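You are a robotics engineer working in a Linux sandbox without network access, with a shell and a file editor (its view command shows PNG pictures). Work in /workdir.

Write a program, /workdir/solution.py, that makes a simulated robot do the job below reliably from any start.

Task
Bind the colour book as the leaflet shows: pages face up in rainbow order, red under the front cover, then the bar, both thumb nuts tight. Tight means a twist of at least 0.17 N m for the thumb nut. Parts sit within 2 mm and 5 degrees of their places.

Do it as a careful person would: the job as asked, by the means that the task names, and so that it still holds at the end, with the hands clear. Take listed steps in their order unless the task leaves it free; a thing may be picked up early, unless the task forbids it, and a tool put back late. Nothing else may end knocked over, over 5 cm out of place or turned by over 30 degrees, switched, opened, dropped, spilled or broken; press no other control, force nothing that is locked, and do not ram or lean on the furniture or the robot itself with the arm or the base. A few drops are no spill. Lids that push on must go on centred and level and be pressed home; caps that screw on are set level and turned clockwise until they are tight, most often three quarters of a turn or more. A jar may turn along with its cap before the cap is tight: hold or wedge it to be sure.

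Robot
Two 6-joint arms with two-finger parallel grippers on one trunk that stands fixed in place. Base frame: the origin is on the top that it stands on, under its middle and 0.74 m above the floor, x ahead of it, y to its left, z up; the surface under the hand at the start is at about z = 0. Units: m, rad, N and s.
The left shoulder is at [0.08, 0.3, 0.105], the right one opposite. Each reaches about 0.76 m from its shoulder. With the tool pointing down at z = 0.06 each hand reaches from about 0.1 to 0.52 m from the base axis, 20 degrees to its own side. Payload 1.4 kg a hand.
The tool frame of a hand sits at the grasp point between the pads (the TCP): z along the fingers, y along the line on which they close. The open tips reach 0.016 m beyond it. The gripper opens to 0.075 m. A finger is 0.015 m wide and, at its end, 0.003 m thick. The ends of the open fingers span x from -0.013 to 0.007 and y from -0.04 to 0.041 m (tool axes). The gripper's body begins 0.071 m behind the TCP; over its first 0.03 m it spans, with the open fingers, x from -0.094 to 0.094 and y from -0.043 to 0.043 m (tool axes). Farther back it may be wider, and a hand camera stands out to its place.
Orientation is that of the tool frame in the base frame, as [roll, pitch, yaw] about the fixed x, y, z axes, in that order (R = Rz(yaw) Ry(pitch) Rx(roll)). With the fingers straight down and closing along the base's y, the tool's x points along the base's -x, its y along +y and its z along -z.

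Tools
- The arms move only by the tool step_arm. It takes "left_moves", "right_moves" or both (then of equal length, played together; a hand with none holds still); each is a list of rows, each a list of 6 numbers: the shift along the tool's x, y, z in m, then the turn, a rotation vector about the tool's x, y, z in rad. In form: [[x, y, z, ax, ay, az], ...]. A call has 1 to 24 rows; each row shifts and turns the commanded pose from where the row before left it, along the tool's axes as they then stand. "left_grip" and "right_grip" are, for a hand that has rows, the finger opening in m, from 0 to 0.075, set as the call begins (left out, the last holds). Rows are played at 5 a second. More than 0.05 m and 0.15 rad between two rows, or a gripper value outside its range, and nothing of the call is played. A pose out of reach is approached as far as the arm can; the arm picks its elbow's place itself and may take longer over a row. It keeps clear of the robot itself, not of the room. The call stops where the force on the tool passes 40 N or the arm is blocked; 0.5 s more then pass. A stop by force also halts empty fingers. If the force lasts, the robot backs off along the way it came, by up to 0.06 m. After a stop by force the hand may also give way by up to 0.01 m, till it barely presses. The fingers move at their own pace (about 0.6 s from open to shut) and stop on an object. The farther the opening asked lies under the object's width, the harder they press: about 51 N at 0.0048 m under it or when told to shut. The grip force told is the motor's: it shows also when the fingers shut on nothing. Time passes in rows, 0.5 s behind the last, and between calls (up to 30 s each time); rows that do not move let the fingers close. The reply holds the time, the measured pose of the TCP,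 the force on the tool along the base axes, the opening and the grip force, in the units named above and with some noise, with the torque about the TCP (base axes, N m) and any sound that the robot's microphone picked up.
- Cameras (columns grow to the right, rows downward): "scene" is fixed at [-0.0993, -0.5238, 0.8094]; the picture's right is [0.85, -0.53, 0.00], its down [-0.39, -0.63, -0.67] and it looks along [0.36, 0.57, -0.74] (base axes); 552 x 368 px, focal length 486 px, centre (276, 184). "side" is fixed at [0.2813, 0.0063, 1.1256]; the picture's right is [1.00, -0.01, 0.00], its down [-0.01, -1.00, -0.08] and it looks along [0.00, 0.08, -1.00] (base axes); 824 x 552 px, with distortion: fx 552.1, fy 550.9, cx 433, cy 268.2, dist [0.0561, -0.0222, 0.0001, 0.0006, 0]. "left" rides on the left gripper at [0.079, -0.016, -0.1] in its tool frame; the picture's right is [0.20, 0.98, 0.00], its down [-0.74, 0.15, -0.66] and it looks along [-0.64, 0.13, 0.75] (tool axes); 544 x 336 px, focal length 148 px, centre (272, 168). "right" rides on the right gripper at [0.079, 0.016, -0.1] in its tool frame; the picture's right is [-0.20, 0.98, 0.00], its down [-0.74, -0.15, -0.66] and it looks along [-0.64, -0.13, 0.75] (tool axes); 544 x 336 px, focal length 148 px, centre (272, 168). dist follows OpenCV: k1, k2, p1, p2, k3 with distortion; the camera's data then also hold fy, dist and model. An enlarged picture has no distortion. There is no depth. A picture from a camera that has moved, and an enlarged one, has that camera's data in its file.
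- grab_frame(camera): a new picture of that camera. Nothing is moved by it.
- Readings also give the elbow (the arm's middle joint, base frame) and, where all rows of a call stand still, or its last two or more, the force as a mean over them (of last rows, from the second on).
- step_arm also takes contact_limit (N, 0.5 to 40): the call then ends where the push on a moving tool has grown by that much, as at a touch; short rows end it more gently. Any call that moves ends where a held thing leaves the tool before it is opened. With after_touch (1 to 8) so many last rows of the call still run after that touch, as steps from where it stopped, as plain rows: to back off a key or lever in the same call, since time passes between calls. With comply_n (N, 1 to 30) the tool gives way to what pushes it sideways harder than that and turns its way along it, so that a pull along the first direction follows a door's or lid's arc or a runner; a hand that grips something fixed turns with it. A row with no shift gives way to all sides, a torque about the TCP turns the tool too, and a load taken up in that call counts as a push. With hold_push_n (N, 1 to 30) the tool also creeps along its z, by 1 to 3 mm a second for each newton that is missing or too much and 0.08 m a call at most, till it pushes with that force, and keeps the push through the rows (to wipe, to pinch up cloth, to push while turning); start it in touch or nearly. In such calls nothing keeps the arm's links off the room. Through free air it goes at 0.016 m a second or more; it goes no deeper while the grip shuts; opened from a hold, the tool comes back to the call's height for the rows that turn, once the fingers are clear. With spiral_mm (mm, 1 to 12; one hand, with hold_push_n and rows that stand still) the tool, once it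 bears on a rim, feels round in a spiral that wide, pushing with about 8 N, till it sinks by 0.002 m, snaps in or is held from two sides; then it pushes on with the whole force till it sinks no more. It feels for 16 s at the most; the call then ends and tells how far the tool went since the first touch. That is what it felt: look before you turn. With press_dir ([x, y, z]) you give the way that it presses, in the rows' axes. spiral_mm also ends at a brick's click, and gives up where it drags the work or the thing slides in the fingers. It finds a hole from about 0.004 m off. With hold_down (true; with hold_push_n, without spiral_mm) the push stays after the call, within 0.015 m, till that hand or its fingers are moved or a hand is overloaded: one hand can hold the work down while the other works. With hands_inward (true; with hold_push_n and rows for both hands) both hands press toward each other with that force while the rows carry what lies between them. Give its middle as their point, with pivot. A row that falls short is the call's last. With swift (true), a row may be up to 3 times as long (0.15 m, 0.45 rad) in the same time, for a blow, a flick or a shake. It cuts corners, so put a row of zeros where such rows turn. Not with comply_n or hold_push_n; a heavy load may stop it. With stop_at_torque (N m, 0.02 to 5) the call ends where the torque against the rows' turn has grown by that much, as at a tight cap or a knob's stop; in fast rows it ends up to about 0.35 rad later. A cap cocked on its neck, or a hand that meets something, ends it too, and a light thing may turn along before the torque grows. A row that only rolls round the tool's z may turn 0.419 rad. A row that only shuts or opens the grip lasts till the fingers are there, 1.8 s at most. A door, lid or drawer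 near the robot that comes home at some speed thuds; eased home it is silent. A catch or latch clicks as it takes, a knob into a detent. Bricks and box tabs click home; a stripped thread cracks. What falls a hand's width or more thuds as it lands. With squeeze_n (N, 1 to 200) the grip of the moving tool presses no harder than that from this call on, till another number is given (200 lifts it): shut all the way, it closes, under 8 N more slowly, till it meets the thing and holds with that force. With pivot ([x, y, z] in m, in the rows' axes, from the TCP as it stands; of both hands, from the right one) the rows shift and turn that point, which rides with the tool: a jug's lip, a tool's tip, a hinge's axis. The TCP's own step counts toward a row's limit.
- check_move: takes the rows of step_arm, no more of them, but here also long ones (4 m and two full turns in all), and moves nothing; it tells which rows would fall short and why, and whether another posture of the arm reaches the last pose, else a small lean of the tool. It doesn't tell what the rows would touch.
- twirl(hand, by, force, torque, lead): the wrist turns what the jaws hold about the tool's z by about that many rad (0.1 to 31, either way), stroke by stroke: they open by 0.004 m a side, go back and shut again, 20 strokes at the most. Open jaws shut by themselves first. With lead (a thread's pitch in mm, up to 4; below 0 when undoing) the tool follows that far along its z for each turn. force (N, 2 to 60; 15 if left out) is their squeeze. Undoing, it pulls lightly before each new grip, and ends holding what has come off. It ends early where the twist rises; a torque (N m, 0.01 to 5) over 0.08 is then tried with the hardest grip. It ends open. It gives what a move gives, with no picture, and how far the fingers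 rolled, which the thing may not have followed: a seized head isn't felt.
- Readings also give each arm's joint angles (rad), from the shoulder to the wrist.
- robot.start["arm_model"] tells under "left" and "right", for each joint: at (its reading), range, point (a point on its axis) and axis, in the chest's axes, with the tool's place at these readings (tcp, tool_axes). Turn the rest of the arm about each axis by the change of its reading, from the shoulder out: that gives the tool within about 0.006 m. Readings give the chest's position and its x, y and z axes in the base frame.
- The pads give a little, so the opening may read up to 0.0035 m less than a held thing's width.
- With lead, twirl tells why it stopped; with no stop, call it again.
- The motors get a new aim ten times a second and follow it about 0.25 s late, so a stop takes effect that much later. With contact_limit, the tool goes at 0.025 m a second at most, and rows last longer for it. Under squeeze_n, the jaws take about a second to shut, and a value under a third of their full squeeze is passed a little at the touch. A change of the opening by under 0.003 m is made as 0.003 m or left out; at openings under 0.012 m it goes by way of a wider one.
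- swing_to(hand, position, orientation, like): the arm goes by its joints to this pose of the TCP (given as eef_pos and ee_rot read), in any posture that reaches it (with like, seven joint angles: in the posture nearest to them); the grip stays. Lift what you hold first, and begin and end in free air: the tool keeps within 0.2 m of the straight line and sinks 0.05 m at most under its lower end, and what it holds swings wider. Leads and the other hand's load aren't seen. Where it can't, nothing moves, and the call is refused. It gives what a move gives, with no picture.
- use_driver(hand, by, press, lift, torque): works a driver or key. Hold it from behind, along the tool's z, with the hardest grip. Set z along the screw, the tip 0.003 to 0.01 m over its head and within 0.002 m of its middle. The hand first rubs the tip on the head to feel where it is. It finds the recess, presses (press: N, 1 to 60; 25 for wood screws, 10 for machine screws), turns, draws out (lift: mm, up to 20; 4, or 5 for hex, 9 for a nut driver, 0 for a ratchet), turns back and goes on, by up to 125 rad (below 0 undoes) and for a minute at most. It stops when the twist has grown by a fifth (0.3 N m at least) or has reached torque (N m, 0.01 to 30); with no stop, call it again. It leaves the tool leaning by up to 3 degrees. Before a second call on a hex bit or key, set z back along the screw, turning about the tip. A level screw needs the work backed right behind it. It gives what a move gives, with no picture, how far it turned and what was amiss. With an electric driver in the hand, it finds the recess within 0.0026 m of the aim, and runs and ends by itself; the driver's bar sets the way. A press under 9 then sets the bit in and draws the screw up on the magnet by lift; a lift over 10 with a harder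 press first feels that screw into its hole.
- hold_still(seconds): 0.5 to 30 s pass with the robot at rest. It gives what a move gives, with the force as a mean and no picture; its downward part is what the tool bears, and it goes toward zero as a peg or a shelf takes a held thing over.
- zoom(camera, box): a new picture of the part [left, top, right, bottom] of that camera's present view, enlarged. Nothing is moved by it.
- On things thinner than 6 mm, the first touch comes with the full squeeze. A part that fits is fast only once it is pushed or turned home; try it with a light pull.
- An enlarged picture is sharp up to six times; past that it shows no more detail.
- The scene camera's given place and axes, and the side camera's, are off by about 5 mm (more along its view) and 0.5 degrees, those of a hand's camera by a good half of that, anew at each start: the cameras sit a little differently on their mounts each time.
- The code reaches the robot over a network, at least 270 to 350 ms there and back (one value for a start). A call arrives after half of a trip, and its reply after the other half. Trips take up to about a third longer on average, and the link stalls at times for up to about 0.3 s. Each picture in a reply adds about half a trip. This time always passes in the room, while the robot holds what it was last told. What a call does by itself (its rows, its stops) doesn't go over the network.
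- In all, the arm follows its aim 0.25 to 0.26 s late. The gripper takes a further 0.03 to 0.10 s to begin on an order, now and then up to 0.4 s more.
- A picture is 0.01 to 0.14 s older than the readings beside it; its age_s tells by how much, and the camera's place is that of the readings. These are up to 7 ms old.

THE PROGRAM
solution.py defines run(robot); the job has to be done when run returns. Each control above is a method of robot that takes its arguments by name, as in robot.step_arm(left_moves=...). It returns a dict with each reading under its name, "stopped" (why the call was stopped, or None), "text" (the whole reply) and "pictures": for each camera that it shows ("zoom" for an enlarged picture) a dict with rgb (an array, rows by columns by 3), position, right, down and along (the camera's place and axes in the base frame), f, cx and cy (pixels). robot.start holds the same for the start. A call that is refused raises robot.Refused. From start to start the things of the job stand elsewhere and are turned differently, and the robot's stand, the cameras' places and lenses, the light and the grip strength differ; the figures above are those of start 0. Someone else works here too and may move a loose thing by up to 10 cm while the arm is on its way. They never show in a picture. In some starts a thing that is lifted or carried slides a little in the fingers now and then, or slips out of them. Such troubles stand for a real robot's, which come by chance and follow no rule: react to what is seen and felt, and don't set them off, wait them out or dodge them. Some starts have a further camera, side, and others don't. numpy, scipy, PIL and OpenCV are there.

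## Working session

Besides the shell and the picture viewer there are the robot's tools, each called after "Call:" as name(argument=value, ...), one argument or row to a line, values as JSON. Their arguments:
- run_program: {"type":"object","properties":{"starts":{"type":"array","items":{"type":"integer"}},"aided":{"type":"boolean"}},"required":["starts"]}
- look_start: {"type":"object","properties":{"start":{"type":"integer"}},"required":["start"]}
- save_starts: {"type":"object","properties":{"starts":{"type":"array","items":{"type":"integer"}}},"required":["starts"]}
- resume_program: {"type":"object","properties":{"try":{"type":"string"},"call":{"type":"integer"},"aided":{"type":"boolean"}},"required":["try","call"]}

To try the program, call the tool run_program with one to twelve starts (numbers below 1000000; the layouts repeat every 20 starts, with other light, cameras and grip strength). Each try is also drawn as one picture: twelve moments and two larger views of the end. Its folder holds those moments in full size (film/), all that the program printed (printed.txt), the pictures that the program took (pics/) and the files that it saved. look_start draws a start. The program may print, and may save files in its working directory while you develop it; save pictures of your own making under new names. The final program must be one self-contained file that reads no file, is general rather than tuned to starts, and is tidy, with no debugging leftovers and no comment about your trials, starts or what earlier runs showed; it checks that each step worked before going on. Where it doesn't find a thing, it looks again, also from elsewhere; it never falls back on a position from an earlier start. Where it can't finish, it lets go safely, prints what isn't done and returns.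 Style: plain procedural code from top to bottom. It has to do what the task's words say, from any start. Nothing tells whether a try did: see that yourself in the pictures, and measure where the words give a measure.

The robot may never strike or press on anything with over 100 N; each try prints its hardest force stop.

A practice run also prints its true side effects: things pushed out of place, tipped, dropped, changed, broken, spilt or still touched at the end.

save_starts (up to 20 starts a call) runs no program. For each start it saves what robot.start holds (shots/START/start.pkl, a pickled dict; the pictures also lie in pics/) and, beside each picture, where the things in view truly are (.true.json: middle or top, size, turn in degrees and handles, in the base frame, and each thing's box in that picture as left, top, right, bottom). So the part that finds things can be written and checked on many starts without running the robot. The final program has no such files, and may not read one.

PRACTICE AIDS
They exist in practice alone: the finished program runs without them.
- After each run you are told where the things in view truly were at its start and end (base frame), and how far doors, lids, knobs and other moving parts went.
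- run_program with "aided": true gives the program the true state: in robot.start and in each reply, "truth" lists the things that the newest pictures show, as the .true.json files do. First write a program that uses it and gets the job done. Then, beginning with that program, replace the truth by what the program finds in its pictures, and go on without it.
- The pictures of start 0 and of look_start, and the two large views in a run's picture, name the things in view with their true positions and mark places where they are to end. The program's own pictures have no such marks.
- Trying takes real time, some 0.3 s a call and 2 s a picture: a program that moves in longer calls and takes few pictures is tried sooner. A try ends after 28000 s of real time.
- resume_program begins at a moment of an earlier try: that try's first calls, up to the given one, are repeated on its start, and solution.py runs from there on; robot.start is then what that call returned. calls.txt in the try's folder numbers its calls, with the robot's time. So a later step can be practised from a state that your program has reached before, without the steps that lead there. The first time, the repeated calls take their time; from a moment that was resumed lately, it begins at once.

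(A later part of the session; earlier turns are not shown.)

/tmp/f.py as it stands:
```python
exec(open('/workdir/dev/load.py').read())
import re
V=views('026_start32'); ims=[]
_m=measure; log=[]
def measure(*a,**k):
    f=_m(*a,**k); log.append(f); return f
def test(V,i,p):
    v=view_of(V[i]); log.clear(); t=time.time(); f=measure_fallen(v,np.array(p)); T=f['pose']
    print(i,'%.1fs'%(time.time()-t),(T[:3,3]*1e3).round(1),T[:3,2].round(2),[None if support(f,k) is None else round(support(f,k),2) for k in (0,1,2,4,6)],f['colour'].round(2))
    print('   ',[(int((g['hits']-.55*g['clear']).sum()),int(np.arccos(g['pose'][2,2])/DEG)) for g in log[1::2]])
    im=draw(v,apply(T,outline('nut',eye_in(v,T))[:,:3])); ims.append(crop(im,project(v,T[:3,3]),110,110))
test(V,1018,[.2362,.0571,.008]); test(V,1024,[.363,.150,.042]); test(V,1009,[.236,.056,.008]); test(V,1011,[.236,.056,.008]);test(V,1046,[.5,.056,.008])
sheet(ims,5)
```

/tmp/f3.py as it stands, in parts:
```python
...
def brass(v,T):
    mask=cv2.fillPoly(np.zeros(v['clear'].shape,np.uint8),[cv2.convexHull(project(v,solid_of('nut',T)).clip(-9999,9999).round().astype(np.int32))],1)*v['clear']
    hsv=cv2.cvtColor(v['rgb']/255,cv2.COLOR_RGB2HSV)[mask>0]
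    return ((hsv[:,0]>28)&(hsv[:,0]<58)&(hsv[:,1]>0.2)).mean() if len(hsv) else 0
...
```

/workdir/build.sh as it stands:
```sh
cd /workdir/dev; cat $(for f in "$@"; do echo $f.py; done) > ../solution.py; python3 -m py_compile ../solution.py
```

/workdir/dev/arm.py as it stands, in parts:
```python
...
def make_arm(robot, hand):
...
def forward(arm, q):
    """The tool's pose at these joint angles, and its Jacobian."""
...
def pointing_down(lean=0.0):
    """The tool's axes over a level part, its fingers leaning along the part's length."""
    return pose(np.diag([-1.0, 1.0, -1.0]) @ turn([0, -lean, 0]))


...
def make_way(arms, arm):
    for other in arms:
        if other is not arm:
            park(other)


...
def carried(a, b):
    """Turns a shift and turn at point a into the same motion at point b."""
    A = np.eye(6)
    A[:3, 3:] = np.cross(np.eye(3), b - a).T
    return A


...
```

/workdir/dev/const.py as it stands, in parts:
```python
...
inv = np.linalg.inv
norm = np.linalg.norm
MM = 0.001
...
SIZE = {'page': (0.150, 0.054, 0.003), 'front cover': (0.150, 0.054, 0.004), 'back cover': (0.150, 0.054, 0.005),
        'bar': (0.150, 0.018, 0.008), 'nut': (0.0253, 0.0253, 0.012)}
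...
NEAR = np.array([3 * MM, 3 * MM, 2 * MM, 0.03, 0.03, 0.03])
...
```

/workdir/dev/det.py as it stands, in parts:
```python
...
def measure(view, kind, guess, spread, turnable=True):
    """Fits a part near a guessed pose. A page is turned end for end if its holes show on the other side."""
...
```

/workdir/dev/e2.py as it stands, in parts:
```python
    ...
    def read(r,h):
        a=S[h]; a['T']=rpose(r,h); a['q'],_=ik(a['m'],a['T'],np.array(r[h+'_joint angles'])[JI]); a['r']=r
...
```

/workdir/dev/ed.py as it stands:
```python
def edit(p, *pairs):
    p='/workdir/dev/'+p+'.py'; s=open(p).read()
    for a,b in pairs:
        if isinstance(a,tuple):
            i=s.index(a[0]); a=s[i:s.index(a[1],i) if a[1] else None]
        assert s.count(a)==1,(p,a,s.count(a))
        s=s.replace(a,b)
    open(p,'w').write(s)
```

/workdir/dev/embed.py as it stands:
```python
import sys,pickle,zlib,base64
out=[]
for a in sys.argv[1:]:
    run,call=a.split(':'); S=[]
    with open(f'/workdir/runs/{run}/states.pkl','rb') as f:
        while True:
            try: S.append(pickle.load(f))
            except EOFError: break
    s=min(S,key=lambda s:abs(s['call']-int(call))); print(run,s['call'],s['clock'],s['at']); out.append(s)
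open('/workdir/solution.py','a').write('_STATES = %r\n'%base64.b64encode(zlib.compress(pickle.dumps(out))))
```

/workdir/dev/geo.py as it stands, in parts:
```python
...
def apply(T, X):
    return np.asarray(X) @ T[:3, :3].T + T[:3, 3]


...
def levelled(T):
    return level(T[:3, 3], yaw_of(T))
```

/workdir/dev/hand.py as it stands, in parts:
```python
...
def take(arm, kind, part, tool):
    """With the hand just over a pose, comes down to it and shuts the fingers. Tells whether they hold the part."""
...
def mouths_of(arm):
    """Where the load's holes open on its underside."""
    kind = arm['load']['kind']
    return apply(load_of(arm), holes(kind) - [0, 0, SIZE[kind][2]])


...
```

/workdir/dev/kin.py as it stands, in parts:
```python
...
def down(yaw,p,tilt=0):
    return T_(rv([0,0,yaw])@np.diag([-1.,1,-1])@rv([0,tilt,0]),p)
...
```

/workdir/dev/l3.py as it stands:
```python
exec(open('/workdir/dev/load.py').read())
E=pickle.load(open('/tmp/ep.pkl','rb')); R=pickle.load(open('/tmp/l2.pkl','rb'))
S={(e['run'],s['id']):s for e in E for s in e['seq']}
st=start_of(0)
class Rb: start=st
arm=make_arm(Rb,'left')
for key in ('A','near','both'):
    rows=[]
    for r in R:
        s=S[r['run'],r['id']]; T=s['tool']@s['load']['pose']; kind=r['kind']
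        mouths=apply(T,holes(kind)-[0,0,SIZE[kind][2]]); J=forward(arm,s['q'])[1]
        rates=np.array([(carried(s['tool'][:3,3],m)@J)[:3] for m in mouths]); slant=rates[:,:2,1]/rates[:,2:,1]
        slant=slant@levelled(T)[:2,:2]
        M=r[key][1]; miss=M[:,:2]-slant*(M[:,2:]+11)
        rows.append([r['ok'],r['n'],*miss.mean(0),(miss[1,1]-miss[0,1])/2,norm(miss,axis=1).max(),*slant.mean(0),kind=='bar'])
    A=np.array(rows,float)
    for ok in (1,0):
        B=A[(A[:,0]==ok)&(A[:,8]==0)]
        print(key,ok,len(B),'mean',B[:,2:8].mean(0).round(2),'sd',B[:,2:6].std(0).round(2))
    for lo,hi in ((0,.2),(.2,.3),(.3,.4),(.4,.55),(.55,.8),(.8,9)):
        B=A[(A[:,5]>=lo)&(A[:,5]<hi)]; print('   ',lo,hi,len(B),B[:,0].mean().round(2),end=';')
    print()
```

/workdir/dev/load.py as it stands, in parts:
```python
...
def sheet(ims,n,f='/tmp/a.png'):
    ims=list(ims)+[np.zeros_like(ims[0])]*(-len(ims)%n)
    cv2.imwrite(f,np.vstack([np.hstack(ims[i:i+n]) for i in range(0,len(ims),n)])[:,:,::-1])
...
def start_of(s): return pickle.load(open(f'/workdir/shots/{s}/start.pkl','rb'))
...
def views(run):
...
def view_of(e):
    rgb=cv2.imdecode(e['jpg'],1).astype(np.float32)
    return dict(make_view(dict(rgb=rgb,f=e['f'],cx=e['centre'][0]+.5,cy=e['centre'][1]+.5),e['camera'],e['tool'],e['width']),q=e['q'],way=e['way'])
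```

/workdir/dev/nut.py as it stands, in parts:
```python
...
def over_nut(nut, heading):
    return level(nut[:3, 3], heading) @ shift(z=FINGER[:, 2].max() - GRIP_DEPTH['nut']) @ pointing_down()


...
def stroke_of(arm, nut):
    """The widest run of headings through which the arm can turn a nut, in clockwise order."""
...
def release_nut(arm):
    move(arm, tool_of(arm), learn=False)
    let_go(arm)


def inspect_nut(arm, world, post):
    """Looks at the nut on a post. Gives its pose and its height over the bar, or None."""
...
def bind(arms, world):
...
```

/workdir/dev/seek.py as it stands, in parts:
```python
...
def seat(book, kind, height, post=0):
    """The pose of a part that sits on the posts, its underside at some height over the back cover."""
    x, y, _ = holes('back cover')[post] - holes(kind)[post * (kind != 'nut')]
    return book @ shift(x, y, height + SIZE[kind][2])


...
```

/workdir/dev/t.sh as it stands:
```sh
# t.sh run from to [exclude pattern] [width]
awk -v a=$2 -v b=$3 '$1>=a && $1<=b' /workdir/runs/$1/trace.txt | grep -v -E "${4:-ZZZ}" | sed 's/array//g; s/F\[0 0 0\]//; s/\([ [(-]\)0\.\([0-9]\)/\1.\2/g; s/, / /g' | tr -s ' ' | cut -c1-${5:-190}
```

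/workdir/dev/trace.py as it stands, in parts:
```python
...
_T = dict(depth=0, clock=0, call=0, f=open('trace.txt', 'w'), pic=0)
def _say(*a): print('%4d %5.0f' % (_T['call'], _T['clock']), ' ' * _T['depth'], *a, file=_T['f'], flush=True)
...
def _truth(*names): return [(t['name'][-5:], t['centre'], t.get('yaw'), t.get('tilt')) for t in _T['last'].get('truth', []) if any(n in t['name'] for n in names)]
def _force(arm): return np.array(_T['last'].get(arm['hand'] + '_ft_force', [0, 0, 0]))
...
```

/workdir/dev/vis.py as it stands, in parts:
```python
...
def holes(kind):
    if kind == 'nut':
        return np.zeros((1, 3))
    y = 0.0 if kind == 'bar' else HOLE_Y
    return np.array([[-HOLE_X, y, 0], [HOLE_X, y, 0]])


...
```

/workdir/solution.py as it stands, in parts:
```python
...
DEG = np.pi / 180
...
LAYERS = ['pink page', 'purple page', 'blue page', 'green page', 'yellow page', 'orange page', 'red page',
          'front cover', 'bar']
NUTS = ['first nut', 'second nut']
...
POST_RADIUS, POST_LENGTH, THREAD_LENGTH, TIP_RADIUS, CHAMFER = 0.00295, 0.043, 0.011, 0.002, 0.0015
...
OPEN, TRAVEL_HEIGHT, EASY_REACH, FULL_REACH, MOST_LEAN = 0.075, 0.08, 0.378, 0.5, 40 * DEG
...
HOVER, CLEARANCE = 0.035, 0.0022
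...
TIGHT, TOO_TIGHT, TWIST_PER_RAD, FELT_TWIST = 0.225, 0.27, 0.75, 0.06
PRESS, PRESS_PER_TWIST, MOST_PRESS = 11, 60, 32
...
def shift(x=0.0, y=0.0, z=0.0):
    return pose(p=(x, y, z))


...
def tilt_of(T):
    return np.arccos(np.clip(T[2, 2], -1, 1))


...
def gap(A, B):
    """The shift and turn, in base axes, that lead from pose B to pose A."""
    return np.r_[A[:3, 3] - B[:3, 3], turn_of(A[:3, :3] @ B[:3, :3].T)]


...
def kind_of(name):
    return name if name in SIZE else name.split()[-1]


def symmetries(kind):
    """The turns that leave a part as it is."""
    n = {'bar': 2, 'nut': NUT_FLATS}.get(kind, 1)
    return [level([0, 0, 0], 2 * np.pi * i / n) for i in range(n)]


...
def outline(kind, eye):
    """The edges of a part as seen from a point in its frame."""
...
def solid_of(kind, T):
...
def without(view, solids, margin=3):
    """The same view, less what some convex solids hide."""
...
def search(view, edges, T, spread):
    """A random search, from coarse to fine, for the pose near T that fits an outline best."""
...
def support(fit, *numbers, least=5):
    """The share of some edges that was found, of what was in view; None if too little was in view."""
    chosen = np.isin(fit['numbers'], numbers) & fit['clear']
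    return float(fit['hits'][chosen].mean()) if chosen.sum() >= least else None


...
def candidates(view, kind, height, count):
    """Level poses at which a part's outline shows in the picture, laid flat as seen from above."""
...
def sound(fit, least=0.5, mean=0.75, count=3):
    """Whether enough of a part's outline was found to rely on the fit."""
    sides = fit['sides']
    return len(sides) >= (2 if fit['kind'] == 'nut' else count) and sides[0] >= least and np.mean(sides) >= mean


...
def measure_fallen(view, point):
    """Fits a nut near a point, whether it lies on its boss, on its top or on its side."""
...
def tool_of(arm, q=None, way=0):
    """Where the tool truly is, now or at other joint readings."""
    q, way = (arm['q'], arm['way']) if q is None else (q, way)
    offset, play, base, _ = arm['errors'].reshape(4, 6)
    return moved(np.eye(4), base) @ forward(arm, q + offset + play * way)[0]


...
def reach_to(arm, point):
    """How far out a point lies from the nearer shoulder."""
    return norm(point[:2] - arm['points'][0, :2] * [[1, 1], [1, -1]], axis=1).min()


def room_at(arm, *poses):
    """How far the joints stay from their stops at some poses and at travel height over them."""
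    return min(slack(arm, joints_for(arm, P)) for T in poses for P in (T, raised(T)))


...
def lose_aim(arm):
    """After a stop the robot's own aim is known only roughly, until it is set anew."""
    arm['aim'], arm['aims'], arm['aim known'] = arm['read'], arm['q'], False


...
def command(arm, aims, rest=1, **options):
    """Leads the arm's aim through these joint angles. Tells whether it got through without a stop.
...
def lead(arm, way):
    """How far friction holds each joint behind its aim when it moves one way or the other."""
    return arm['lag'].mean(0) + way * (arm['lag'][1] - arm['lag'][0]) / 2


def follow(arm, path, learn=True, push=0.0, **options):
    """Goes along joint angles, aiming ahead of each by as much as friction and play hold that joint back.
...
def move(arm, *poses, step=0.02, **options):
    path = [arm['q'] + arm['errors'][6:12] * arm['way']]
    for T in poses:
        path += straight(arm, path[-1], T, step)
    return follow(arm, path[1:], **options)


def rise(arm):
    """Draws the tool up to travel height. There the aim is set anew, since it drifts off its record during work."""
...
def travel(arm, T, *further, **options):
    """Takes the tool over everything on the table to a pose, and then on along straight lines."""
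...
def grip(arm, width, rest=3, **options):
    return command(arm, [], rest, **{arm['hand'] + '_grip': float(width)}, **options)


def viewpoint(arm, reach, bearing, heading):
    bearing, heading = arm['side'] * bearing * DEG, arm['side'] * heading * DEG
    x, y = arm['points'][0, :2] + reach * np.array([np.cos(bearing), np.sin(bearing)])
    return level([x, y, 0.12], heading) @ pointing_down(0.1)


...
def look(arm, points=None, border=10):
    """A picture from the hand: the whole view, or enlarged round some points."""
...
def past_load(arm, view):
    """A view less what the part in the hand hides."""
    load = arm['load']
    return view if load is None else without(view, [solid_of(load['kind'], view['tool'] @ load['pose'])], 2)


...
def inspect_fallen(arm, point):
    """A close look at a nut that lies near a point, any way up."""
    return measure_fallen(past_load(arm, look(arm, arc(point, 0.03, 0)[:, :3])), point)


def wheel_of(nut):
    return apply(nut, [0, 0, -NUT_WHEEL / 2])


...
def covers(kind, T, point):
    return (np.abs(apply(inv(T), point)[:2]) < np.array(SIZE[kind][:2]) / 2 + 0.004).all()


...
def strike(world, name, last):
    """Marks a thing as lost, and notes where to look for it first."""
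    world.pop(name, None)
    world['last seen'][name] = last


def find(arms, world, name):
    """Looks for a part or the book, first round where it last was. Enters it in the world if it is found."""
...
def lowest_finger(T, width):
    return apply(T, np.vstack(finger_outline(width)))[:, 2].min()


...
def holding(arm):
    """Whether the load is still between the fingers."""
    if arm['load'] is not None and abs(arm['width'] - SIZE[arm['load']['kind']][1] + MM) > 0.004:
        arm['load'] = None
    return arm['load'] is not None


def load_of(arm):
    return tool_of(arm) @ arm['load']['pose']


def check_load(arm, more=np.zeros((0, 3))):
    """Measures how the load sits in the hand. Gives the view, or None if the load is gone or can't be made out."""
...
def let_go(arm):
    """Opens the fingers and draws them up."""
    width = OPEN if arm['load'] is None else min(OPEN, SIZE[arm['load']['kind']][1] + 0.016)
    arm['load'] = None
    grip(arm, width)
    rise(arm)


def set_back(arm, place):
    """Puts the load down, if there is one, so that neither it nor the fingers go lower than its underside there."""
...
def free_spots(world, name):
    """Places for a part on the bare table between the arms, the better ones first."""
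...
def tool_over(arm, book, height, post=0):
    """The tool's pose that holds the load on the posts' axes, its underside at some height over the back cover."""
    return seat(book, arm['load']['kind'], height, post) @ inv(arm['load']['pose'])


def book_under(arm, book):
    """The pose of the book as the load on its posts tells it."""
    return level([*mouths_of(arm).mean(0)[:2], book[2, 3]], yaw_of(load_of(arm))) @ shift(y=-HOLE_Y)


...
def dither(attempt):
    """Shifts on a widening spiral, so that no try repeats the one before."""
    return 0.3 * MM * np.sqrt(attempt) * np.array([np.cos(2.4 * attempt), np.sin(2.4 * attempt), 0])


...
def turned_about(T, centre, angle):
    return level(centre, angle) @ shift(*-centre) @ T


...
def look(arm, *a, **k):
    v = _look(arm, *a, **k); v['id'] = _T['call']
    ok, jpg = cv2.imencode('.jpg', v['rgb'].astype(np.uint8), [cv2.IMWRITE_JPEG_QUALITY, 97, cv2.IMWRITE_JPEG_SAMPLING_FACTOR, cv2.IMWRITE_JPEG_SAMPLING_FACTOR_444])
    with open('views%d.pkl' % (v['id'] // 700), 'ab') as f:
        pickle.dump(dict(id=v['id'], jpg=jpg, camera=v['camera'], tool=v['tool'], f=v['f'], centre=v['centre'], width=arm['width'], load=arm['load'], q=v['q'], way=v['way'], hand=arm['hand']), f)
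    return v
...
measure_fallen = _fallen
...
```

```bash
cd /workdir && cat >> dev/l3.py <<'E'
    for col,name in ((2,'x'),(3,'y'),(4,'rot')):
        q=np.percentile(A[:,col],[0,15,30,50,70,85,100])
        print('   ',name,'; '.join('%.2f..%.2f %.2f'%(a,b,A[(A[:,col]>=a)&(A[:,col]<=b),0].mean()) for a,b in zip(q,q[1:])))
Z=np.array([[r['ok'],*(r['A'][1][:,2]+11)] for r in R],float)
for name,c in (('tilt',Z[:,2]-Z[:,1]),('low',Z[:,1:].min(1))):
    q=np.percentile(c,[0,15,30,50,70,85,100])
    print('   ',name,'; '.join('%.2f..%.2f %.2f'%(a,b,Z[(c>=a)&(c<=b),0].mean()) for a,b in zip(q,q[1:])))
E
python3 dev/l3.py | grep -v -E "mean|0 0.2" | tail -8; grep -h -A1 -E "lower_shoulder L" runs/029_start50/trace.txt | grep -v "^--" | grep -E "lower_sh" | awk '$1>180 && $1<380' | cut -c1-120; sh dev/t.sh 029_start50 183 232 'measure|check_load' 130
```

```text
    x -0.58..-0.15 0.72; -0.15..-0.03 0.68; -0.03..0.14 0.58; 0.14..0.28 0.67; 0.28..0.40 0.64; 0.40..0.86 0.64
    y -0.66..-0.27 0.76; -0.27..-0.15 0.84; -0.15..-0.04 0.67; -0.04..0.08 0.67; 0.08..0.18 0.44; 0.18..0.42 0.52
    rot -0.26..-0.10 0.88; -0.10..-0.04 0.68; -0.04..0.02 0.58; 0.02..0.08 0.70; 0.08..0.14 0.60; 0.14..0.38 0.44
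    x -0.63..-0.13 0.60; -0.13..-0.01 0.68; -0.01..0.14 0.61; 0.14..0.27 0.73; 0.27..0.40 0.60; 0.40..0.88 0.68
    y -0.65..-0.25 0.76; -0.25..-0.13 0.84; -0.13..-0.01 0.64; -0.01..0.08 0.58; 0.08..0.20 0.60; 0.20..0.43 0.56
    rot -0.27..-0.08 0.88; -0.08..-0.02 0.56; -0.02..0.02 0.70; 0.02..0.09 0.64; 0.09..0.15 0.68; 0.15..0.50 0.48
    tilt -6.36..-0.03 0.48; -0.03..0.19 0.56; 0.19..0.49 0.73; 0.49..0.91 0.70; 0.91..1.41 0.80; 1.41..4.71 0.64
    low 0.52..0.89 0.48; 0.89..1.15 0.36; 1.15..1.46 0.52; 1.46..2.12 0.76; 2.12..2.77 0.80; 2.77..4.14 0.96
 183   262       lower_shoulder L 0.0083 = True z [44.6 44. ] F[-3.7  1.8  0.3]
 192   274       lower_shoulder L 0.0058 = True z [36.8 37. ] F[-6.6  6.4  3.4]
 208   292       lower_shoulder L 0.0057 = True z [37.  37.2] F[-6.4  6.5  2.4]
 214   299       lower_shoulder L 0.0053 = True z [36.9 37.2] F[-6.4  5.3  3.5]
 230   317       lower_shoulder L 0.0057 = True z [37.1 37.1] F[-4.9  5.3  3.3]
 247   336       lower_shoulder L 0.0058 = True z [33.9 33.1] F[-4.2  4.6 -1.1]
 278   399       lower_shoulder L 0.0016 = True tool (166.3 107.6 16.0 y-179.9 t178.8) F[-1.7  4.3  4.8]
 307   438       lower_shoulder L 0.0070 = True z [45.2 43.6] F[-2.6  3.   1.2]
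 312   444       lower_shoulder L 0.0057 = True z [37.6 37.5] F[-2.1  2.   5. ]
 322   456       lower_shoulder L 0.0065 = True z [37.6 37.2] F[-4.1  6.2  3. ]
 330   465       lower_shoulder L 0.0055 = True z [37.4 37.3] F[-4.5  4.8  3.5]
 344   481       lower_shoulder L 0.0054 = True z [37.3 37.1] F[-3.1  2.8  4. ]
 362   502       lower_shoulder L 0.0061 = True z [37.7 37.2] F[-3.9  5.   3.6]
 376   518       lower_shoulder L 0.0066 = True z [32.8 31.7] F[-3.2  4.3  0.8]
 183 262 lower_shoulder L .0083 = True z [44.6 44. ] F[-3.7 1.8 .3]
 184 262 < pass_rim = (324.9 75.2 5.1 y-89.2 t0.0) 
 185 265 move L (324.3 76.8 53.8 y90.7 t179.3) = True (([-.6 -.5 -.9 -.6 3.5 -2.1]) ([ 5.6 -5.4 1.7]))
 185 265 > pass_rim L (324.0 75.0 5.1 y-89.2 t0.0) .0110 6
 186 265 tips_in_holes = (323.4 74.7 5.1 y-89.4 t0.0) M [ .3 -.3 -10. .5 -.3 -9.8]
 188 267 tips_in_holes = (323.2 74.9 5.1 y-89.5 t0.0) M [ .2 -.3 -9.9 .5 -.3 -9.7]
 190 269 tips_in_holes = (323.2 75.1 5.1 y-89.5 t0.0) M [ .2 -.3 -9.8 .5 -.3 -9.7]
 192 274 lower_shoulder L .0058 = True z [36.8 37. ] F[-6.6 6.4 3.4]
 194 274 tips_in_holes = (323.0 75.0 5.2 y-89.4 t0.0) M [ .6 -.7 -11.1 .7 -.7 -11. ]
 196 276 tips_in_holes = (323.9 74.6 5.2 y-89.5 t0.0) M [ .4 -.4 -10.2 .6 -.4 -9.8]
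 198 279 tips_in_holes = (323.1 74.3 5.2 y-89.7 t0.0) M [ .2 -.3 -9.7 .6 -.2 -9.5]
 200 281 tips_in_holes = (323.1 75.0 5.2 y-89.6 t0.0) M [ .3 -.4 -10.3 .6 -.4 -10.2]
 202 283 tips_in_holes = (323.0 75.2 5.2 y-89.6 t0.0) M [ .2 -.3 -10. .3 -.3 -9.9]
 204 285 tips_in_holes = (323.2 75.4 5.2 y-89.5 t0.0) M [ .2 -.3 -9.9 .3 -.3 -9.8]
 206 287 tips_in_holes = (323.2 75.4 5.2 y-89.5 t0.0) M [ .1 -.2 -9.9 .1 -.2 -9.8]
 208 292 lower_shoulder L .0057 = True z [37. 37.2] F[-6.4 6.5 2.4]
 210 292 tips_in_holes = (323.1 75.0 5.2 y-89.4 t0.0) M [ .5 -.5 -11. .3 -.5 -11. ]
 212 295 tips_in_holes = (323.9 74.7 5.2 y-89.3 t0.0) M [ .4 -.4 -10.4 .2 -.4 -10.2]
 214 299 lower_shoulder L .0053 = True z [36.9 37.2] F[-6.4 5.3 3.5]
 216 299 tips_in_holes = (323.4 75.1 5.1 y-89.4 t0.0) M [ .6 -.6 -11.2 .5 -.6 -11. ]
 218 302 tips_in_holes = (323.7 74.2 5.1 y-89.6 t0.0) M [ .4 -.4 -10.3 .5 -.4 -9.9]
 220 304 tips_in_holes = (323.6 75.2 5.1 y-89.6 t0.0) M [ .1 -.2 -9.7 .5 -.2 -9.7]
 222 306 tips_in_holes = (323.8 75.9 5.1 y-89.6 t0.0) M [ .3 -.3 -10.2 .5 -.3 -10.3]
 224 308 tips_in_holes = (323.9 75.5 5.1 y-89.8 t0.0) M [ .1 -.1 -9.6 .4 -.1 -9.7]
 226 311 tips_in_holes = (324.1 75.7 5.1 y-89.8 t0.0) M [ .3 -.1 -10.1 .5 -.1 -10.2]
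 228 313 tips_in_holes = (324.2 75.5 5.1 y-89.8 t0.0) M [ .2 -0. -9.8 .4 -0. -9.8]
 230 317 lower_shoulder L .0057 = True z [37.1 37.1] F[-4.9 5.3 3.3]
 232 317 tips_in_holes = (323.8 75.0 5.2 y-89.8 t0.0) M [ .5 -.3 -10.9 .6 -.3 -10.9]
```

```bash
cd /workdir && cat > dev/l4.py <<'E'
exec(open('/workdir/dev/load.py').read())
E=pickle.load(open('/tmp/ep.pkl','rb')); R=pickle.load(open('/tmp/l2.pkl','rb'))
S={(e['run'],s['id']):s for e in E for s in e['seq']}
class Rb: start=start_of(0)
arm=make_arm(Rb,'left'); rows=[]
for r in R:
    s=S[r['run'],r['id']]; T=s['tool']@s['load']['pose']; kind=r['kind']
    mouths=apply(T,holes(kind)-[0,0,SIZE[kind][2]]); J=forward(arm,s['q'])[1]
    rates=np.array([(carried(s['tool'][:3,3],m)@J)[:3] for m in mouths]); slant=rates[:,:2,1]/rates[:,2:,1]
    slant=slant@levelled(T)[:2,:2]; u=slant.mean(0)/norm(slant.mean(0)); w=np.array([-u[1],u[0]])
    M=r['near'][1]; miss=M[:,:2]-slant*(M[:,2:]+11)
    rows.append([r['ok'],r['n'],(M[:,2]+11).min(),miss.mean(0)@u,miss.mean(0)@w,M[:,:2].mean(0)@u,s['way'][1],s['way'][2],M[1,2]-M[0,2],kind=='bar'])
A=np.array(rows,float)
def tab(B,cols):
  for col,name in cols:
    q=np.percentile(B[:,col],[0,25,50,75,100])
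    print('   ',name,'; '.join('%.2f..%.2f %.2f'%(a,b,B[(B[:,col]>=a)&(B[:,col]<=b),0].mean()) for a,b in zip(q,q[1:])))
cols=((2,'low'),(3,'radial miss'),(4,'tang'),(5,'radial M'),(8,'tilt'))
for name,B in (('first',A[A[:,1]==0]),('later',A[A[:,1]>0]),('low',A[A[:,2]<1.6]),('high',A[A[:,2]>=1.6])):
    print(name,len(B),B[:,0].mean().round(2),'way+',(B[:,6]>0).sum(),B[B[:,6]>0,0].mean().round(2),'way-',B[B[:,6]<0,0].mean().round(2)); tab(B,cols)
E
python3 dev/l4.py
```

```text
first 106 0.72 way+ 15 1.0 way- 0.67
    low 0.53..1.02 0.41; 1.02..1.47 0.62; 1.47..2.40 0.88; 2.40..3.71 0.96
    radial miss -0.59..-0.07 0.81; -0.07..0.10 0.65; 0.10..0.25 0.73; 0.25..0.82 0.67
    tang -0.64..-0.26 0.93; -0.26..-0.14 0.73; -0.14..0.02 0.58; 0.02..0.42 0.63
    radial M -0.09..0.31 0.52; 0.31..0.50 0.73; 0.50..0.62 0.81; 0.62..1.11 0.81
    tilt -0.84..0.23 0.63; 0.23..0.52 0.69; 0.52..0.96 0.81; 0.96..3.19 0.74
later 55 0.53 way+ 4 0.75 way- 0.51
    low 0.46..0.97 0.36; 0.97..1.35 0.36; 1.35..1.89 0.64; 1.89..4.12 0.71
    radial miss -0.70..-0.20 0.79; -0.20..0.00 0.36; 0.00..0.24 0.57; 0.24..0.49 0.43
    tang -0.72..-0.17 0.43; -0.17..-0.05 0.57; -0.05..0.06 0.71; 0.06..0.46 0.43
    radial M -0.49..0.22 0.57; 0.22..0.45 0.50; 0.45..0.54 0.43; 0.54..0.80 0.57
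    tilt -6.37..-0.13 0.43; -0.13..0.23 0.50; 0.23..0.67 0.71; 0.67..4.78 0.43
low 94 0.5 way+ 0 nan way- 0.5
    low 0.46..0.83 0.50; 0.83..1.10 0.35; 1.10..1.33 0.61; 1.33..1.59 0.54
    radial miss -0.70..-0.07 0.54; -0.07..0.11 0.39; 0.11..0.31 0.48; 0.31..0.82 0.58
    tang -0.72..-0.25 0.75; -0.25..-0.10 0.43; -0.10..0.02 0.48; 0.02..0.44 0.33
    radial M -0.49..0.19 0.50; 0.19..0.36 0.39; 0.36..0.54 0.57; 0.54..1.11 0.54
    tilt -4.19..-0.02 0.42; -0.02..0.29 0.43; 0.29..0.72 0.65; 0.72..4.10 0.50
high 67 0.87 way+ 19 0.95 way- 0.83
    low 1.61..1.97 0.76; 1.97..2.41 0.82; 2.41..2.93 0.94; 2.93..4.12 0.94
    radial miss -0.64..-0.17 0.94; -0.17..0.00 0.82; 0.00..0.17 0.82; 0.17..0.46 0.88
    tang -0.64..-0.23 0.88; -0.23..-0.10 0.94; -0.10..0.06 0.76; 0.06..0.46 0.88
    radial M -0.06..0.42 0.88; 0.42..0.55 0.82; 0.55..0.66 0.88; 0.66..1.02 0.88
    tilt -6.37..0.23 0.82; 0.23..0.59 0.88; 0.59..1.25 0.88; 1.25..4.78 0.88/workdir/dev/l4.py:20: RuntimeWarning: Mean of empty slice.
  print(name,len(B),B[:,0].mean().round(2),'way+',(B[:,6]>0).sum(),B[B[:,6]>0,0].mean().round(2),'way-',B[B[:,6]<0,0].mean().round(2)); tab(B,cols)
numpy/_core/_methods.py:144: RuntimeWarning: invalid value encountered in scalar divide
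  ret = ret.dtype.type(ret / rcount)
```

```bash
cd /workdir && cat > /tmp/m.py <<'E'
exec(open('/workdir/dev/load.py').read())
V=views('029_start35'); ims=[]
PALM = np.array([[x, y, z] for x, z in ((-0.08, -0.085), (0.02, -0.064), (0.02, -0.12), (-0.08, -0.12)) for y in (-0.06, 0.06)])
FINGER = np.vstack([FINGER, MM*np.array([(-60.6,2.4,-66),(-60,25,-66),(6,25,-66)])])
for i in (658,662,664):
    e=V[i]; v=view_of(e)
    f=measure(v,'page',v['tool']@e['load']['pose'],NEAR,False); print(np.round(f['sides'],2), (inv(pointing_down())@inv(v['tool'])@f['pose'])[:3,3]*1e3)
es=[V[[i for i in V if V[i]['f']<200 and V[i]['hand']==h][0]] for h in('left','right')]
for run in ('029_start34','029_start42','029_start51','026_start27','026_start28','026_start32'):
    W=views(run); es+=[e for e in W.values() if e['f']<200 and e['width']<0.06][:1]
print([round(e['width'],3) for e in es])
for e in (es[:3]+es[-1:]):
    v=view_of(e); im=(v['rgb']*1.3).clip(0,255).astype(np.uint8)
    c,_=cv2.findContours((v['clear']<.5).astype(np.uint8),cv2.RETR_LIST,cv2.CHAIN_APPROX_NONE)
    ims.append(cv2.drawContours(im,c,-1,(255,0,255),1)[120:])
sheet(ims,2)
E
python3 /tmp/m.py
```

```text
[0.49 0.68 0.99 0.99] [  0.094  -0.891 -11.864]
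[0.44 0.93 0.99 0.99] [  0.241  -0.706 -11.837]
[0.44 0.93 0.99 0.99] [  0.241  -0.713 -11.852]
[0.075, 0.075, 0.053, 0.053, 0.05, 0.05, 0.05]
```

View /tmp/a.png

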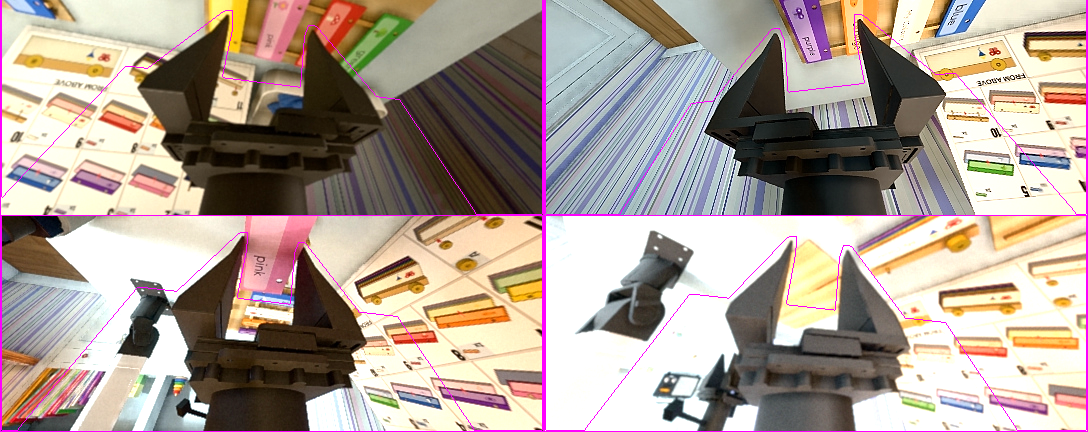

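```bash
cd /workdir && sed -i 's/((-0.08, -0.085), (0.02, -0.064)/((-0.08, -0.06), (0.02, -0.073)/; s/MM\*np.array(\[(-60.6,2.4,-66),(-60,25,-66),(6,25,-66)\])/MM*np.array([(-60.6,2.4,-66),(12,27,-68)])/' /tmp/m.py && python3 /tmp/m.py
```

```text
[0.72 0.95 0.99 0.99] [  0.132  -0.743 -10.518]
[0.96 0.99 0.99 0.99] [  0.177  -0.573 -10.567]
[0.96 0.99 0.99 0.99] [  0.174  -0.567 -10.575]
[0.075, 0.075, 0.053, 0.053, 0.05, 0.05, 0.05]
```

View /tmp/a.png

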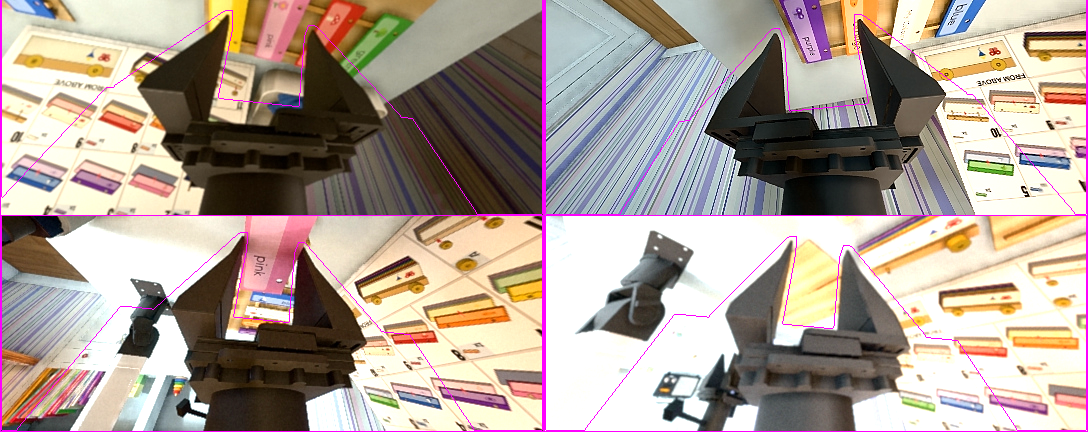

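```bash
cd /workdir && cat > /tmp/e.py <<'E'
import sys; sys.path.insert(0,'dev')
from ed import edit
edit('const',
("""[-6.4, 0.0, 13.4], [-60.6, 2.4, -48.0]])""","""[-6.4, 0.0, 13.4], [-60.6, 2.4, -48.0], [-60.6, 2.4, -66.0], [12.0, 27.0, -68.0]])"""),
("((-0.08, -0.056), (0.02, -0.064),","((-0.08, -0.06), (0.02, -0.073),"),
("HOVER, CLEARANCE = 0.035, 0.0022","""HOVER = 0.035

# How far over the posts' tips, and over the steps under their threads, a part is lined up before it is lowered.
OVER_TIPS, OVER_STEPS = 0.0022, {'page': 0.0037, 'front cover': 0.0037, 'bar': 0.0022}"""),
("TIGHT, TOO_TIGHT, TWIST_PER_RAD, FELT_TWIST = 0.225, 0.27, 0.75, 0.06","TIGHT, TOO_TIGHT, TWIST_PER_RAD, FELT_TWIST = 0.22, 0.27, 0.65, 0.06"),
("PRESS, PRESS_PER_TWIST, MOST_PRESS = 11, 60, 32","PRESS, PRESS_PER_TWIST, MOST_PRESS = 11, 120, 31"))
edit('det',
("""def measure(view, kind""",'''def brass_share(fit):
    """How much of what a fitted nut covers in the picture has the colour of brass."""
    view = fit['view']
    covered = view['clear'] > without(view, [solid_of('nut', fit['pose'])], 0)['clear']
    hue, saturation, _ = cv2.cvtColor(view['rgb'] / 255, cv2.COLOR_RGB2HSV)[covered].T
    return ((28 < hue) & (hue < 58) & (saturation > 0.2)).sum() / max(1, len(hue))


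def measure(view, kind'''),
("return len(sides) >= (2 if fit['kind'] == 'nut' else count) and sides[0] >= least and np.mean(sides) >= mean",
 "in_view = sides and fit['clear'].mean() > 0.3 if fit['kind'] == 'nut' else len(sides) >= count\n    return bool(in_view) and sides[0] >= least and np.mean(sides) >= mean"))
edit('arm',
("    return follow(arm, path, **options)\n\n\ndef edge","    return follow(arm, path, **options) and norm(gap(tool_of(arm), tool_of(arm, path[-1]))[:3]) < 0.02\n\n\ndef edge"),
('"""Takes the tool over everything on the table to a pose, and then on along straight lines."""','"""Takes the tool over everything on the table to a pose, then on in straight lines. Tells whether it arrived."""'),
(("def lower_shoulder","def grip("),'''def lower_shoulder(arm, depth, pushes=1):
    """Lowers the tool by the shoulder alone, the other joints staying stuck. Pushes on a little if it falls short."""
    shoulder, lever = np.eye(6)[1], -forward(arm, arm['q'])[1][2, 1]
    start, goal = arm['q'] + lead(arm, shoulder), arm['q'][1] + depth / lever
    arm['way'] = np.where(shoulder, 1.0, arm['way'])
    through = command(arm, [start + shoulder * depth / lever * share for share in (0, 0.35, 0.7, 1)])
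    for _ in range(pushes):
        short = goal - arm['q'][1]
        if through and short * lever > 1.2 * MM:
            through = command(arm, [arm['aims'] + shoulder * min(short, 0.01)])
    return through


'''),
(("def park(arm)","def make_way"),'''def park(arm):
    """Takes the arm out of the way. Its aim counts as lost, since a stop of the other arm may change it."""
    home = viewpoint(arm, 0.26, 25, 25)
    if norm(gap(tool_of(arm), home)[:3]) > 0.03:
        travel(arm, home, rest=0)
    lose_aim(arm)


'''))
edit('seek',
("            if (support(rough, 4) or 0) < 0.6 if kind == 'nut' else rough['holes'] < 0.03:","            if rim_and_bore(rough) < 1.1 if kind == 'nut' else rough['holes'] < 0.03:"),
(("def scan_for_nuts","def survey"),'''def scan_for_nuts(arm, world):
    """The nuts that show from where the hand is, on the table or on the book, whichever way up they lie."""
    view = past_load(arm, look(arm))
    points = [guess[:3, 3] for guess in candidates(view, 'nut', 0.012, 8)]
    if 'book' in world:
        points += [guess[:3, 3] for guess in candidates(view, 'nut', 0.04, 8)
                   if covers('back cover', world['book'], guess[:3, 3])]
    for point in points:
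        if reach_to(arm, point) < FULL_REACH:
            fit = inspect_fallen(arm, point)
            if genuine(fit) and brass_share(fit) > 0.7 and wheel_of(fit['pose'])[2] > 0:
                yield fit


def rim_and_bore(fit):
    return np.mean(fit['sides']) + (support(fit, 4) or 0)


def genuine(fit):
    """Whether a fit shows a part of the kit, and not some other outline."""
    if fit['kind'] == 'nut':
        return sound(fit) and rim_and_bore(fit) > 1.35 and 15 < fit['colour'][0] < 70
    return sound(fit) and fit['holes'] > 0.08 and (support(fit, 4, 5) or 0) > 0.45


'''),
("    sheets = [mark for mark","    world['last seen'].update({name: world[NUTS[0]] for name in NUTS if NUTS[0] in world})\n    sheets = [mark for mark"),
("scan_for_nuts(arm) if","scan_for_nuts(arm, world) if"),
("return all(norm(tip - fit['pose'][:3, 3]) > 0.035 for tip in taken)","return all(norm(tip - fit['pose'][:3, 3]) > 0.03 for tip in taken)"))
edit('hand',
("""    short = tool_of(arm)[2, 3] - tool[2, 3]
    if short > 1.2 * MM:
        lower_shoulder(arm, min(short, (6 if kind == 'nut' else 2) * MM))
""","""    short, over_table = tool_of(arm)[2, 3] - tool[2, 3], lowest_finger(tool_of(arm), arm['width'])
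    if short > 1.2 * MM:
        lower_shoulder(arm, min(short, max(over_table, 2 * MM), 8 * MM), 2 if over_table > 3 * MM else 1)
"""),
("""def relay(arms""",'''def put_aside(arm, world):
    """Puts the load down on a free spot, if the arm reaches one with the grasp that it has."""
    kind, held = arm['load']['kind'], arm['load']['pose']
    for spot in free_spots(world, kind)[:150]:
        if any(room_at(arm, spot @ end @ inv(held)) > 0.05 for end in symmetries(kind)):
            set_back(arm, spot)
            break


def relay(arms'''),
("""    for other in LAYERS + NUTS + ['book']:
        if other in world and other != name:
            half = np.array(SIZE['back cover' if other == 'book' else kind_of(other)][:2]) / 2
            faces.append((shift(z=0.05 * (other == 'book')) @ world[other], -half, half))
""","""    things = [(kind_of(other), world[other]) for other in LAYERS + NUTS if other in world and other != name]
    book = world.get('book', world['last seen'].get('book'))
    for kind, T in things + ([] if book is None else [('back cover', shift(z=0.05) @ book)]):
        half = np.array(SIZE[kind][:2]) / 2
        faces.append((T, -half, half))
"""),
("        if (support(fit, 0, 1) or 0) > 0.6:\n            start","        if (support(fit, 0, 1) or 0) > 0.6 and brass_share(fit) > 0.6:\n            start"),
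(("def back_off","# ------"),'''def back_off(arm, world, name, afresh):
    """Draws the hand up after a step that failed. A part that it has lost, or put down to take it afresh, is struck."""
    if holding(arm):
        rise(arm)
    if afresh and holding(arm):
        put_aside(arm, world)
    if not holding(arm):
        strike(world, name, tool_of(arm))
        let_go(arm)


'''),
("def align(arm, book, sight, offset, posts=(0, 1)):","def align(arm, book, sight, offset, height, posts=(0, 1)):"),
("    Gives the book's pose as last seen, or None.\n    \"\"\"\n    wrist","    The load stays about some height over those points. Gives the book's pose as last seen, or None.\n    \"\"\"\n    wrist"),
("miss, spare = to_go[:, :2] - slant * to_go[:, 2:], -to_go[:, 2].max() - CLEARANCE","miss, spare = to_go[:, :2] - slant * to_go[:, 2:].clip(-2.8 * MM), -to_go[:, 2].max() - height"),
("(spare > 0.4 * MM - CLEARANCE)","(spare + height > 0.4 * MM)"),
(("def pass_rim","        if book is None:\n            return None\n        rim"),'''def pass_rim(arm, world, book, sight, depth, height, tries):
    """Gets the load's holes past a rim, some depth under the posts' tips. Gives the book's pose, or None."""
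    for attempt in range(tries):
        if attempt == 0 or tilt_of(load_of(arm)) > 1.2 * DEG:
            move(arm, tool_over(arm, book, POST_LENGTH - depth + height + 0.5 * MM), step=0.005, learn=depth == 0)
        book = align(arm, book, sight, dither(attempt) - [0, 0, depth], height)
'''),
("""    move(arm, tool_over(arm, world['book'], POST_LENGTH + CLEARANCE + 0.5 * MM), step=0.006)
    book = pass_rim(arm, world, world['book'], tip_through_hole, 0, 2)""","""    book = pass_rim(arm, world, world['book'], tip_through_hole, 0, OVER_TIPS, 2)"""),
("""    book = book_under(arm, book)
    move(arm, tool_over(arm, book, POST_LENGTH - THREAD_LENGTH + CLEARANCE), step=0.004, learn=False)
    book = pass_rim(arm, world, book, tips_in_holes, THREAD_LENGTH, 6)""","""    book = pass_rim(arm, world, book_under(arm, book), tips_in_holes, THREAD_LENGTH, OVER_STEPS[arm['load']['kind']], 6)"""),
("""    for _ in range(12):
        if 'book' not in world and not find([arm]""","""    for attempt in range(12):
        if 'book' not in world and not find([arm]"""),
("            back_off(arm, world, name)\n","            back_off(arm, world, name, afresh=attempt % 3 == 2)\n"))
edit('nut',
("POST_LENGTH + CLEARANCE + 3 * MM","POST_LENGTH + OVER_TIPS + 3 * MM"),
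("""        book = check_load(arm) and align(arm, book, sight, offset + depth_error + dither(2 * attempt), [post])
""","""        aim = offset + depth_error + dither(2 * attempt)
        book = check_load(arm) and align(arm, book, sight, aim, OVER_TIPS, [post])
"""),
(("def turn_nut","def release_nut"),'''def turn_nut(arm, tool, centre, start, end, press):
    """Turns the nut clockwise from one angle to another, pressing it down.

    Gives the twist felt beyond that of a nut that runs freely, as the mean of some readings; or None after a stop.
    """
    angles = np.linspace(start, end, int(end - start) + 2)[1:]
    if not move(arm, *(turned_about(tool, centre, -angle) for angle in angles), learn=False, push=press):
        return None
    arm['twists'].append(arm['twist'])
    readings, free = [arm['twist']], np.median(arm['twists'])
    while len(readings) < 3 and np.mean(readings) - free > FELT_TWIST / 2 and command(arm, []):
        readings.append(arm['twist'])
    return np.mean(readings) - free


'''),
("""    for _ in range(8):
        busy""","""    for attempt in range(8):
        busy"""),
("back_off(arm, world, name)\n","back_off(arm, world, name, afresh=attempt % 3 == 2)\n"),
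("""            for spot in free_spots(world, arm['load']['kind'])[:1]:
                set_back(arm, spot)
""","""            put_aside(arm, world)
"""),
("> 25 * DEG:","> 40 * DEG:"))
E
python3 /tmp/e.py && sh build.sh const geo vis det arm seek hand nut trace && grep -n CLEARANCE solution.py; cat > /tmp/f5.py <<'E'
exec(open('/workdir/dev/load.py').read())
import re
out=[];cl=[]
for d in sorted(glob.glob('/workdir/runs/028*'))+['/workdir/runs/029_start34']:
    run=d.split('/')[-1]; V=views(run); tip=False
    for l in open(d+'/trace.txt'):
        if '> tip_nut' in l: tip=True
        if '< tip_nut' in l: tip=False
        m=re.search(r'measure v(\d+) nut .*fit\[nut \((\S+) (\S+) (\S+)',l)
        if m and tip:
            v=view_of(V[int(m[1])]); f=measure_fallen(v,np.array([float(m[i]) for i in(2,3,4)])/1e3); out.append(round(brass_share(f),2))
        elif m and V[int(m[1])]['load'] and len(cl)<25:
            e=V[int(m[1])]; v=view_of(e); f=measure(v,'nut',v['tool']@e['load']['pose'],NEAR); cl.append(round(f['clear'].mean(),2))
print(np.array(out),np.array(cl))
E
python3 /tmp/f5.py
```

```text
[1.   0.86 0.85 0.86 1.   1.   0.99 0.95 0.93 0.99 0.99 0.42 0.87 0.86 0.87 0.9  0.86 0.97 0.87 0.87 0.87 1.   0.88 0.86 0.89 0.25 0.86 0.86 0.86] [0.7  0.65 0.66 0.69 0.69 0.71 0.69 0.68 0.68 0.68 0.66 0.65 0.68 0.7  0.71 0.7  0.68 0.7  0.69 0.68 0.66 0.69 0.69 0.69 0.68]
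```

```bash
cd /workdir && grep -A4 "> tip_nut" runs/028_start7/trace.txt | grep -E "measure" | sed 's/\[ *6\..*60\.\]//' | tr -s ' ' | cut -c1-190; grep -B6 -A3 "> tip_nut" runs/028_start7/trace.txt | tail -12 | tr -s ' ' | cut -c1-190
```

```text
 93 134 measure v93 nut (278.7 -149.7 8.9 y-179.8 t180.0) = fit[nut (280.6 -153.6 10.8 y174.0 t178.4) s[0.98] h0.58 hs0.41 c(31 0.30 0.98)] 
 109 171 measure v109 nut (215.6 60.1 9.5 y-95.4 t89.5) = fit[nut (215.6 60.8 10.0 y-87.5 t90.1) s[0.83, 0.99] h0.08 hs0.14 c(45 0.91 0.54)] 
 122 199 measure v122 nut (199.8 63.4 0.1 y-176.2 t178.6) = fit[nut (200.4 62.3 -0.1 y-176.7 t179.6) s[0.82, 0.98] h-0.02 hs0.66 c(46 0.89 0.58)] 
 136 231 measure v136 nut (215.9 62.1 9.8 y-88.2 t89.5) = fit[nut (215.9 62.7 10.3 y-90.7 t90.1) s[0.77, 0.99] h0.07 hs0.82 c(43 0.97 0.52)] 
 123 201 move L (200.3 70.1 16.1 y90.0 t140.0) = True (array([-3.9, 4.7, 1. , 18.1, 28.1, 14.4]), array([ 0.5, 4.9, 10.7]))
--
 131 220 set_aim L = None 
 131 220 < tip_nut = True 
 131 220 > find [L R] first nut
 132 225 travel L (200.8 35.1 120.0 y125.0 t174.3) = True [-0.9 -0.3 0.7 -1.7 1.2 -1.2]
 134 225 measure_fallen v134 [212.4 62.7 12. ] = fit[nut (215.9 62.1 9.8 y-88.2 t89.5) s[0.79, 0.84] h0.02 hs0.98 c(40 0.77 0.93)] 
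 134 225 < find = True 
 134 225 > tip_nut [L R] first nut
 135 231 travel L (211.4 62.1 53.8 y180.0 t180.0) = True [-0.6 -0.7 -1.4 -0.6 -0.3 3.6]
 136 231 measure v136 nut (215.9 62.1 9.8 y-88.2 t89.5) [ 6. 6. 7. 50. 50. 60.] = fit[nut (215.9 62.7 10.3 y-90.7 t90.1) s[0.77, 0.99] h0.07 hs0.82 c(43 0.97 0.52)] 
 137 233 move L (211.4 62.7 19.3 y180.0 t180.0) = True (array([-0.4, -0.6, -0.7, -0.4, -0.4, -3.1]), array([-1.6, -2.4, 3.2]))
```

```bash
cd /workdir && python3 - <<'E'
import sys; sys.path.insert(0,'dev')
from ed import edit
edit('hand',("> 0.6 and brass_share(fit) > 0.6:","> 0.6 and wheel_of(fit['pose'])[2] > 0:"))
E
cat > dev/e11.py <<'E'


def experiment(arms, world):
    bind(arms, world)
    for post in (0, 1):
        goal = seat(world['book'], 'nut', POST_LENGTH, post)
        arm = max(arms, key=lambda arm: len(stroke_of(arm, goal)))
        make_way(arms, arm)
        nut, height = inspect_nut(arm, world, post)
        tool = over_nut(nut, stroke_of(arm, nut)[0])
        travel(arm, shift(z=0.004) @ tool, learn=False)
        take(arm, 'nut', nut, tool); check_load(arm)
        tool, centre = tool_of(arm), mouths_of(arm)[0]
        for k in range(1, 16):
            move(arm, turned_about(tool, centre, -0.05 * k), learn=False, push=31)
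            keys = [l for l in _T['last']['text'].split('\n') if not l.split(':')[0].endswith(('clock', 'eef_pos', 'ee_rot', 'force', 'torque', 'width', 'angles', 'elbow', 'position', 'axes', 'allow'))]
            r = [arm['twist']]
            for _ in range(3): command(arm, []); r.append(arm['twist'])
            look(arm)
            _say('OVER', post, k, '%.3f' % (np.mean(r) - np.median(arm['twists'])), _force(arm), [(t[0], t[2]) for t in _truth('bar', 'nut')], [s[:90] for s in keys if 'allow' not in s][:2])
        release_nut(arm)
E
sh build.sh const geo vis det arm seek hand nut trace e11 && python3 dev/embed.py 029_start45:636 029_start51:744
```

```text
029_start45 636 980.5 ('add_nut', 0)
029_start51 744 1325.0 ('add_nut', 1)
```

Call:
resume_program(
  try="029_start51",
  call=744,
  aided=true,
)

```text
start 51: the program ran to its end; ended at 2093 s after 464 calls; force stops 0; side effects: none; picture: runs/031_start51/film.png
truly, at the start (base frame, m): back cover middle [0.294, 0.207, 0.024], turned -91.0 degrees; pink page middle [0.339, 0.426, 0.016], turned 1.0 degrees; purple page middle [0.34, -0.211, 0.016], turned 0.0 degrees; blue page middle [0.34, 0.041, 0.016], turned 0.0 degrees; green page middle [0.336, 0.594, 0.016], turned 1.0 degrees; yellow page middle [0.34, 0.342, 0.016], turned 1.0 degrees; orange page middle [0.34, -0.127, 0.016], turned 0.0 degrees; red page middle [0.338, 0.51, 0.016], turned 1.0 degrees; front cover middle [0.34, -0.043, 0.016], turned 0.0 degrees; binding bar middle [0.214, 0.416, 0.01], turned -89.0 degrees; thumb nut middle [0.215, 0.025, 0.012], turned 180.0 degrees; thumb nut middle [0.232, -0.055, 0.012], turned 94.0 degrees; colour book leaflet middle [0.57, 0.199, 0.133], turned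 -91.0 degrees; left page board middle [0.298, 0.467, 0.007], turned -89.0 degrees; right page board middle [0.3, -0.085, 0.007], turned -90.0 degrees; washing basket middle [0.558, 0.58, 0.03], turned -90.0 degrees
truly, at the end (base frame, m): back cover middle [0.302, 0.206, 0.024], turned -142.0 degrees; pink page middle [0.302, 0.206, 0.006], turned -141.0 degrees; purple page middle [0.302, 0.206, 0.009], turned -142.0 degrees; blue page middle [0.302, 0.206, 0.012], turned -141.0 degrees; green page middle [0.302, 0.206, 0.015], turned -142.0 degrees; yellow page middle [0.302, 0.206, 0.018], turned -142.0 degrees; orange page middle [0.302, 0.206, 0.021], turned -142.0 degrees; red page middle [0.302, 0.206, 0.024], turned -142.0 degrees; front cover middle [0.302, 0.206, 0.028], turned -142.0 degrees; binding bar middle [0.313, 0.192, 0.034], turned 38.0 degrees; thumb nut middle [0.351, 0.221, 0.044], turned 71.0 degrees; thumb nut middle [0.275, 0.162, 0.043], turned -166.0 degrees; right page board middle [0.3, -0.085, 0.007], turned -90.0 degrees; colour book leaflet middle [0.57, 0.199, 0.133], turned -91.0 degrees; left page board middle [0.298, 0.467, 0.007], turned -89.0 degrees
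Not done: right nut tight
```

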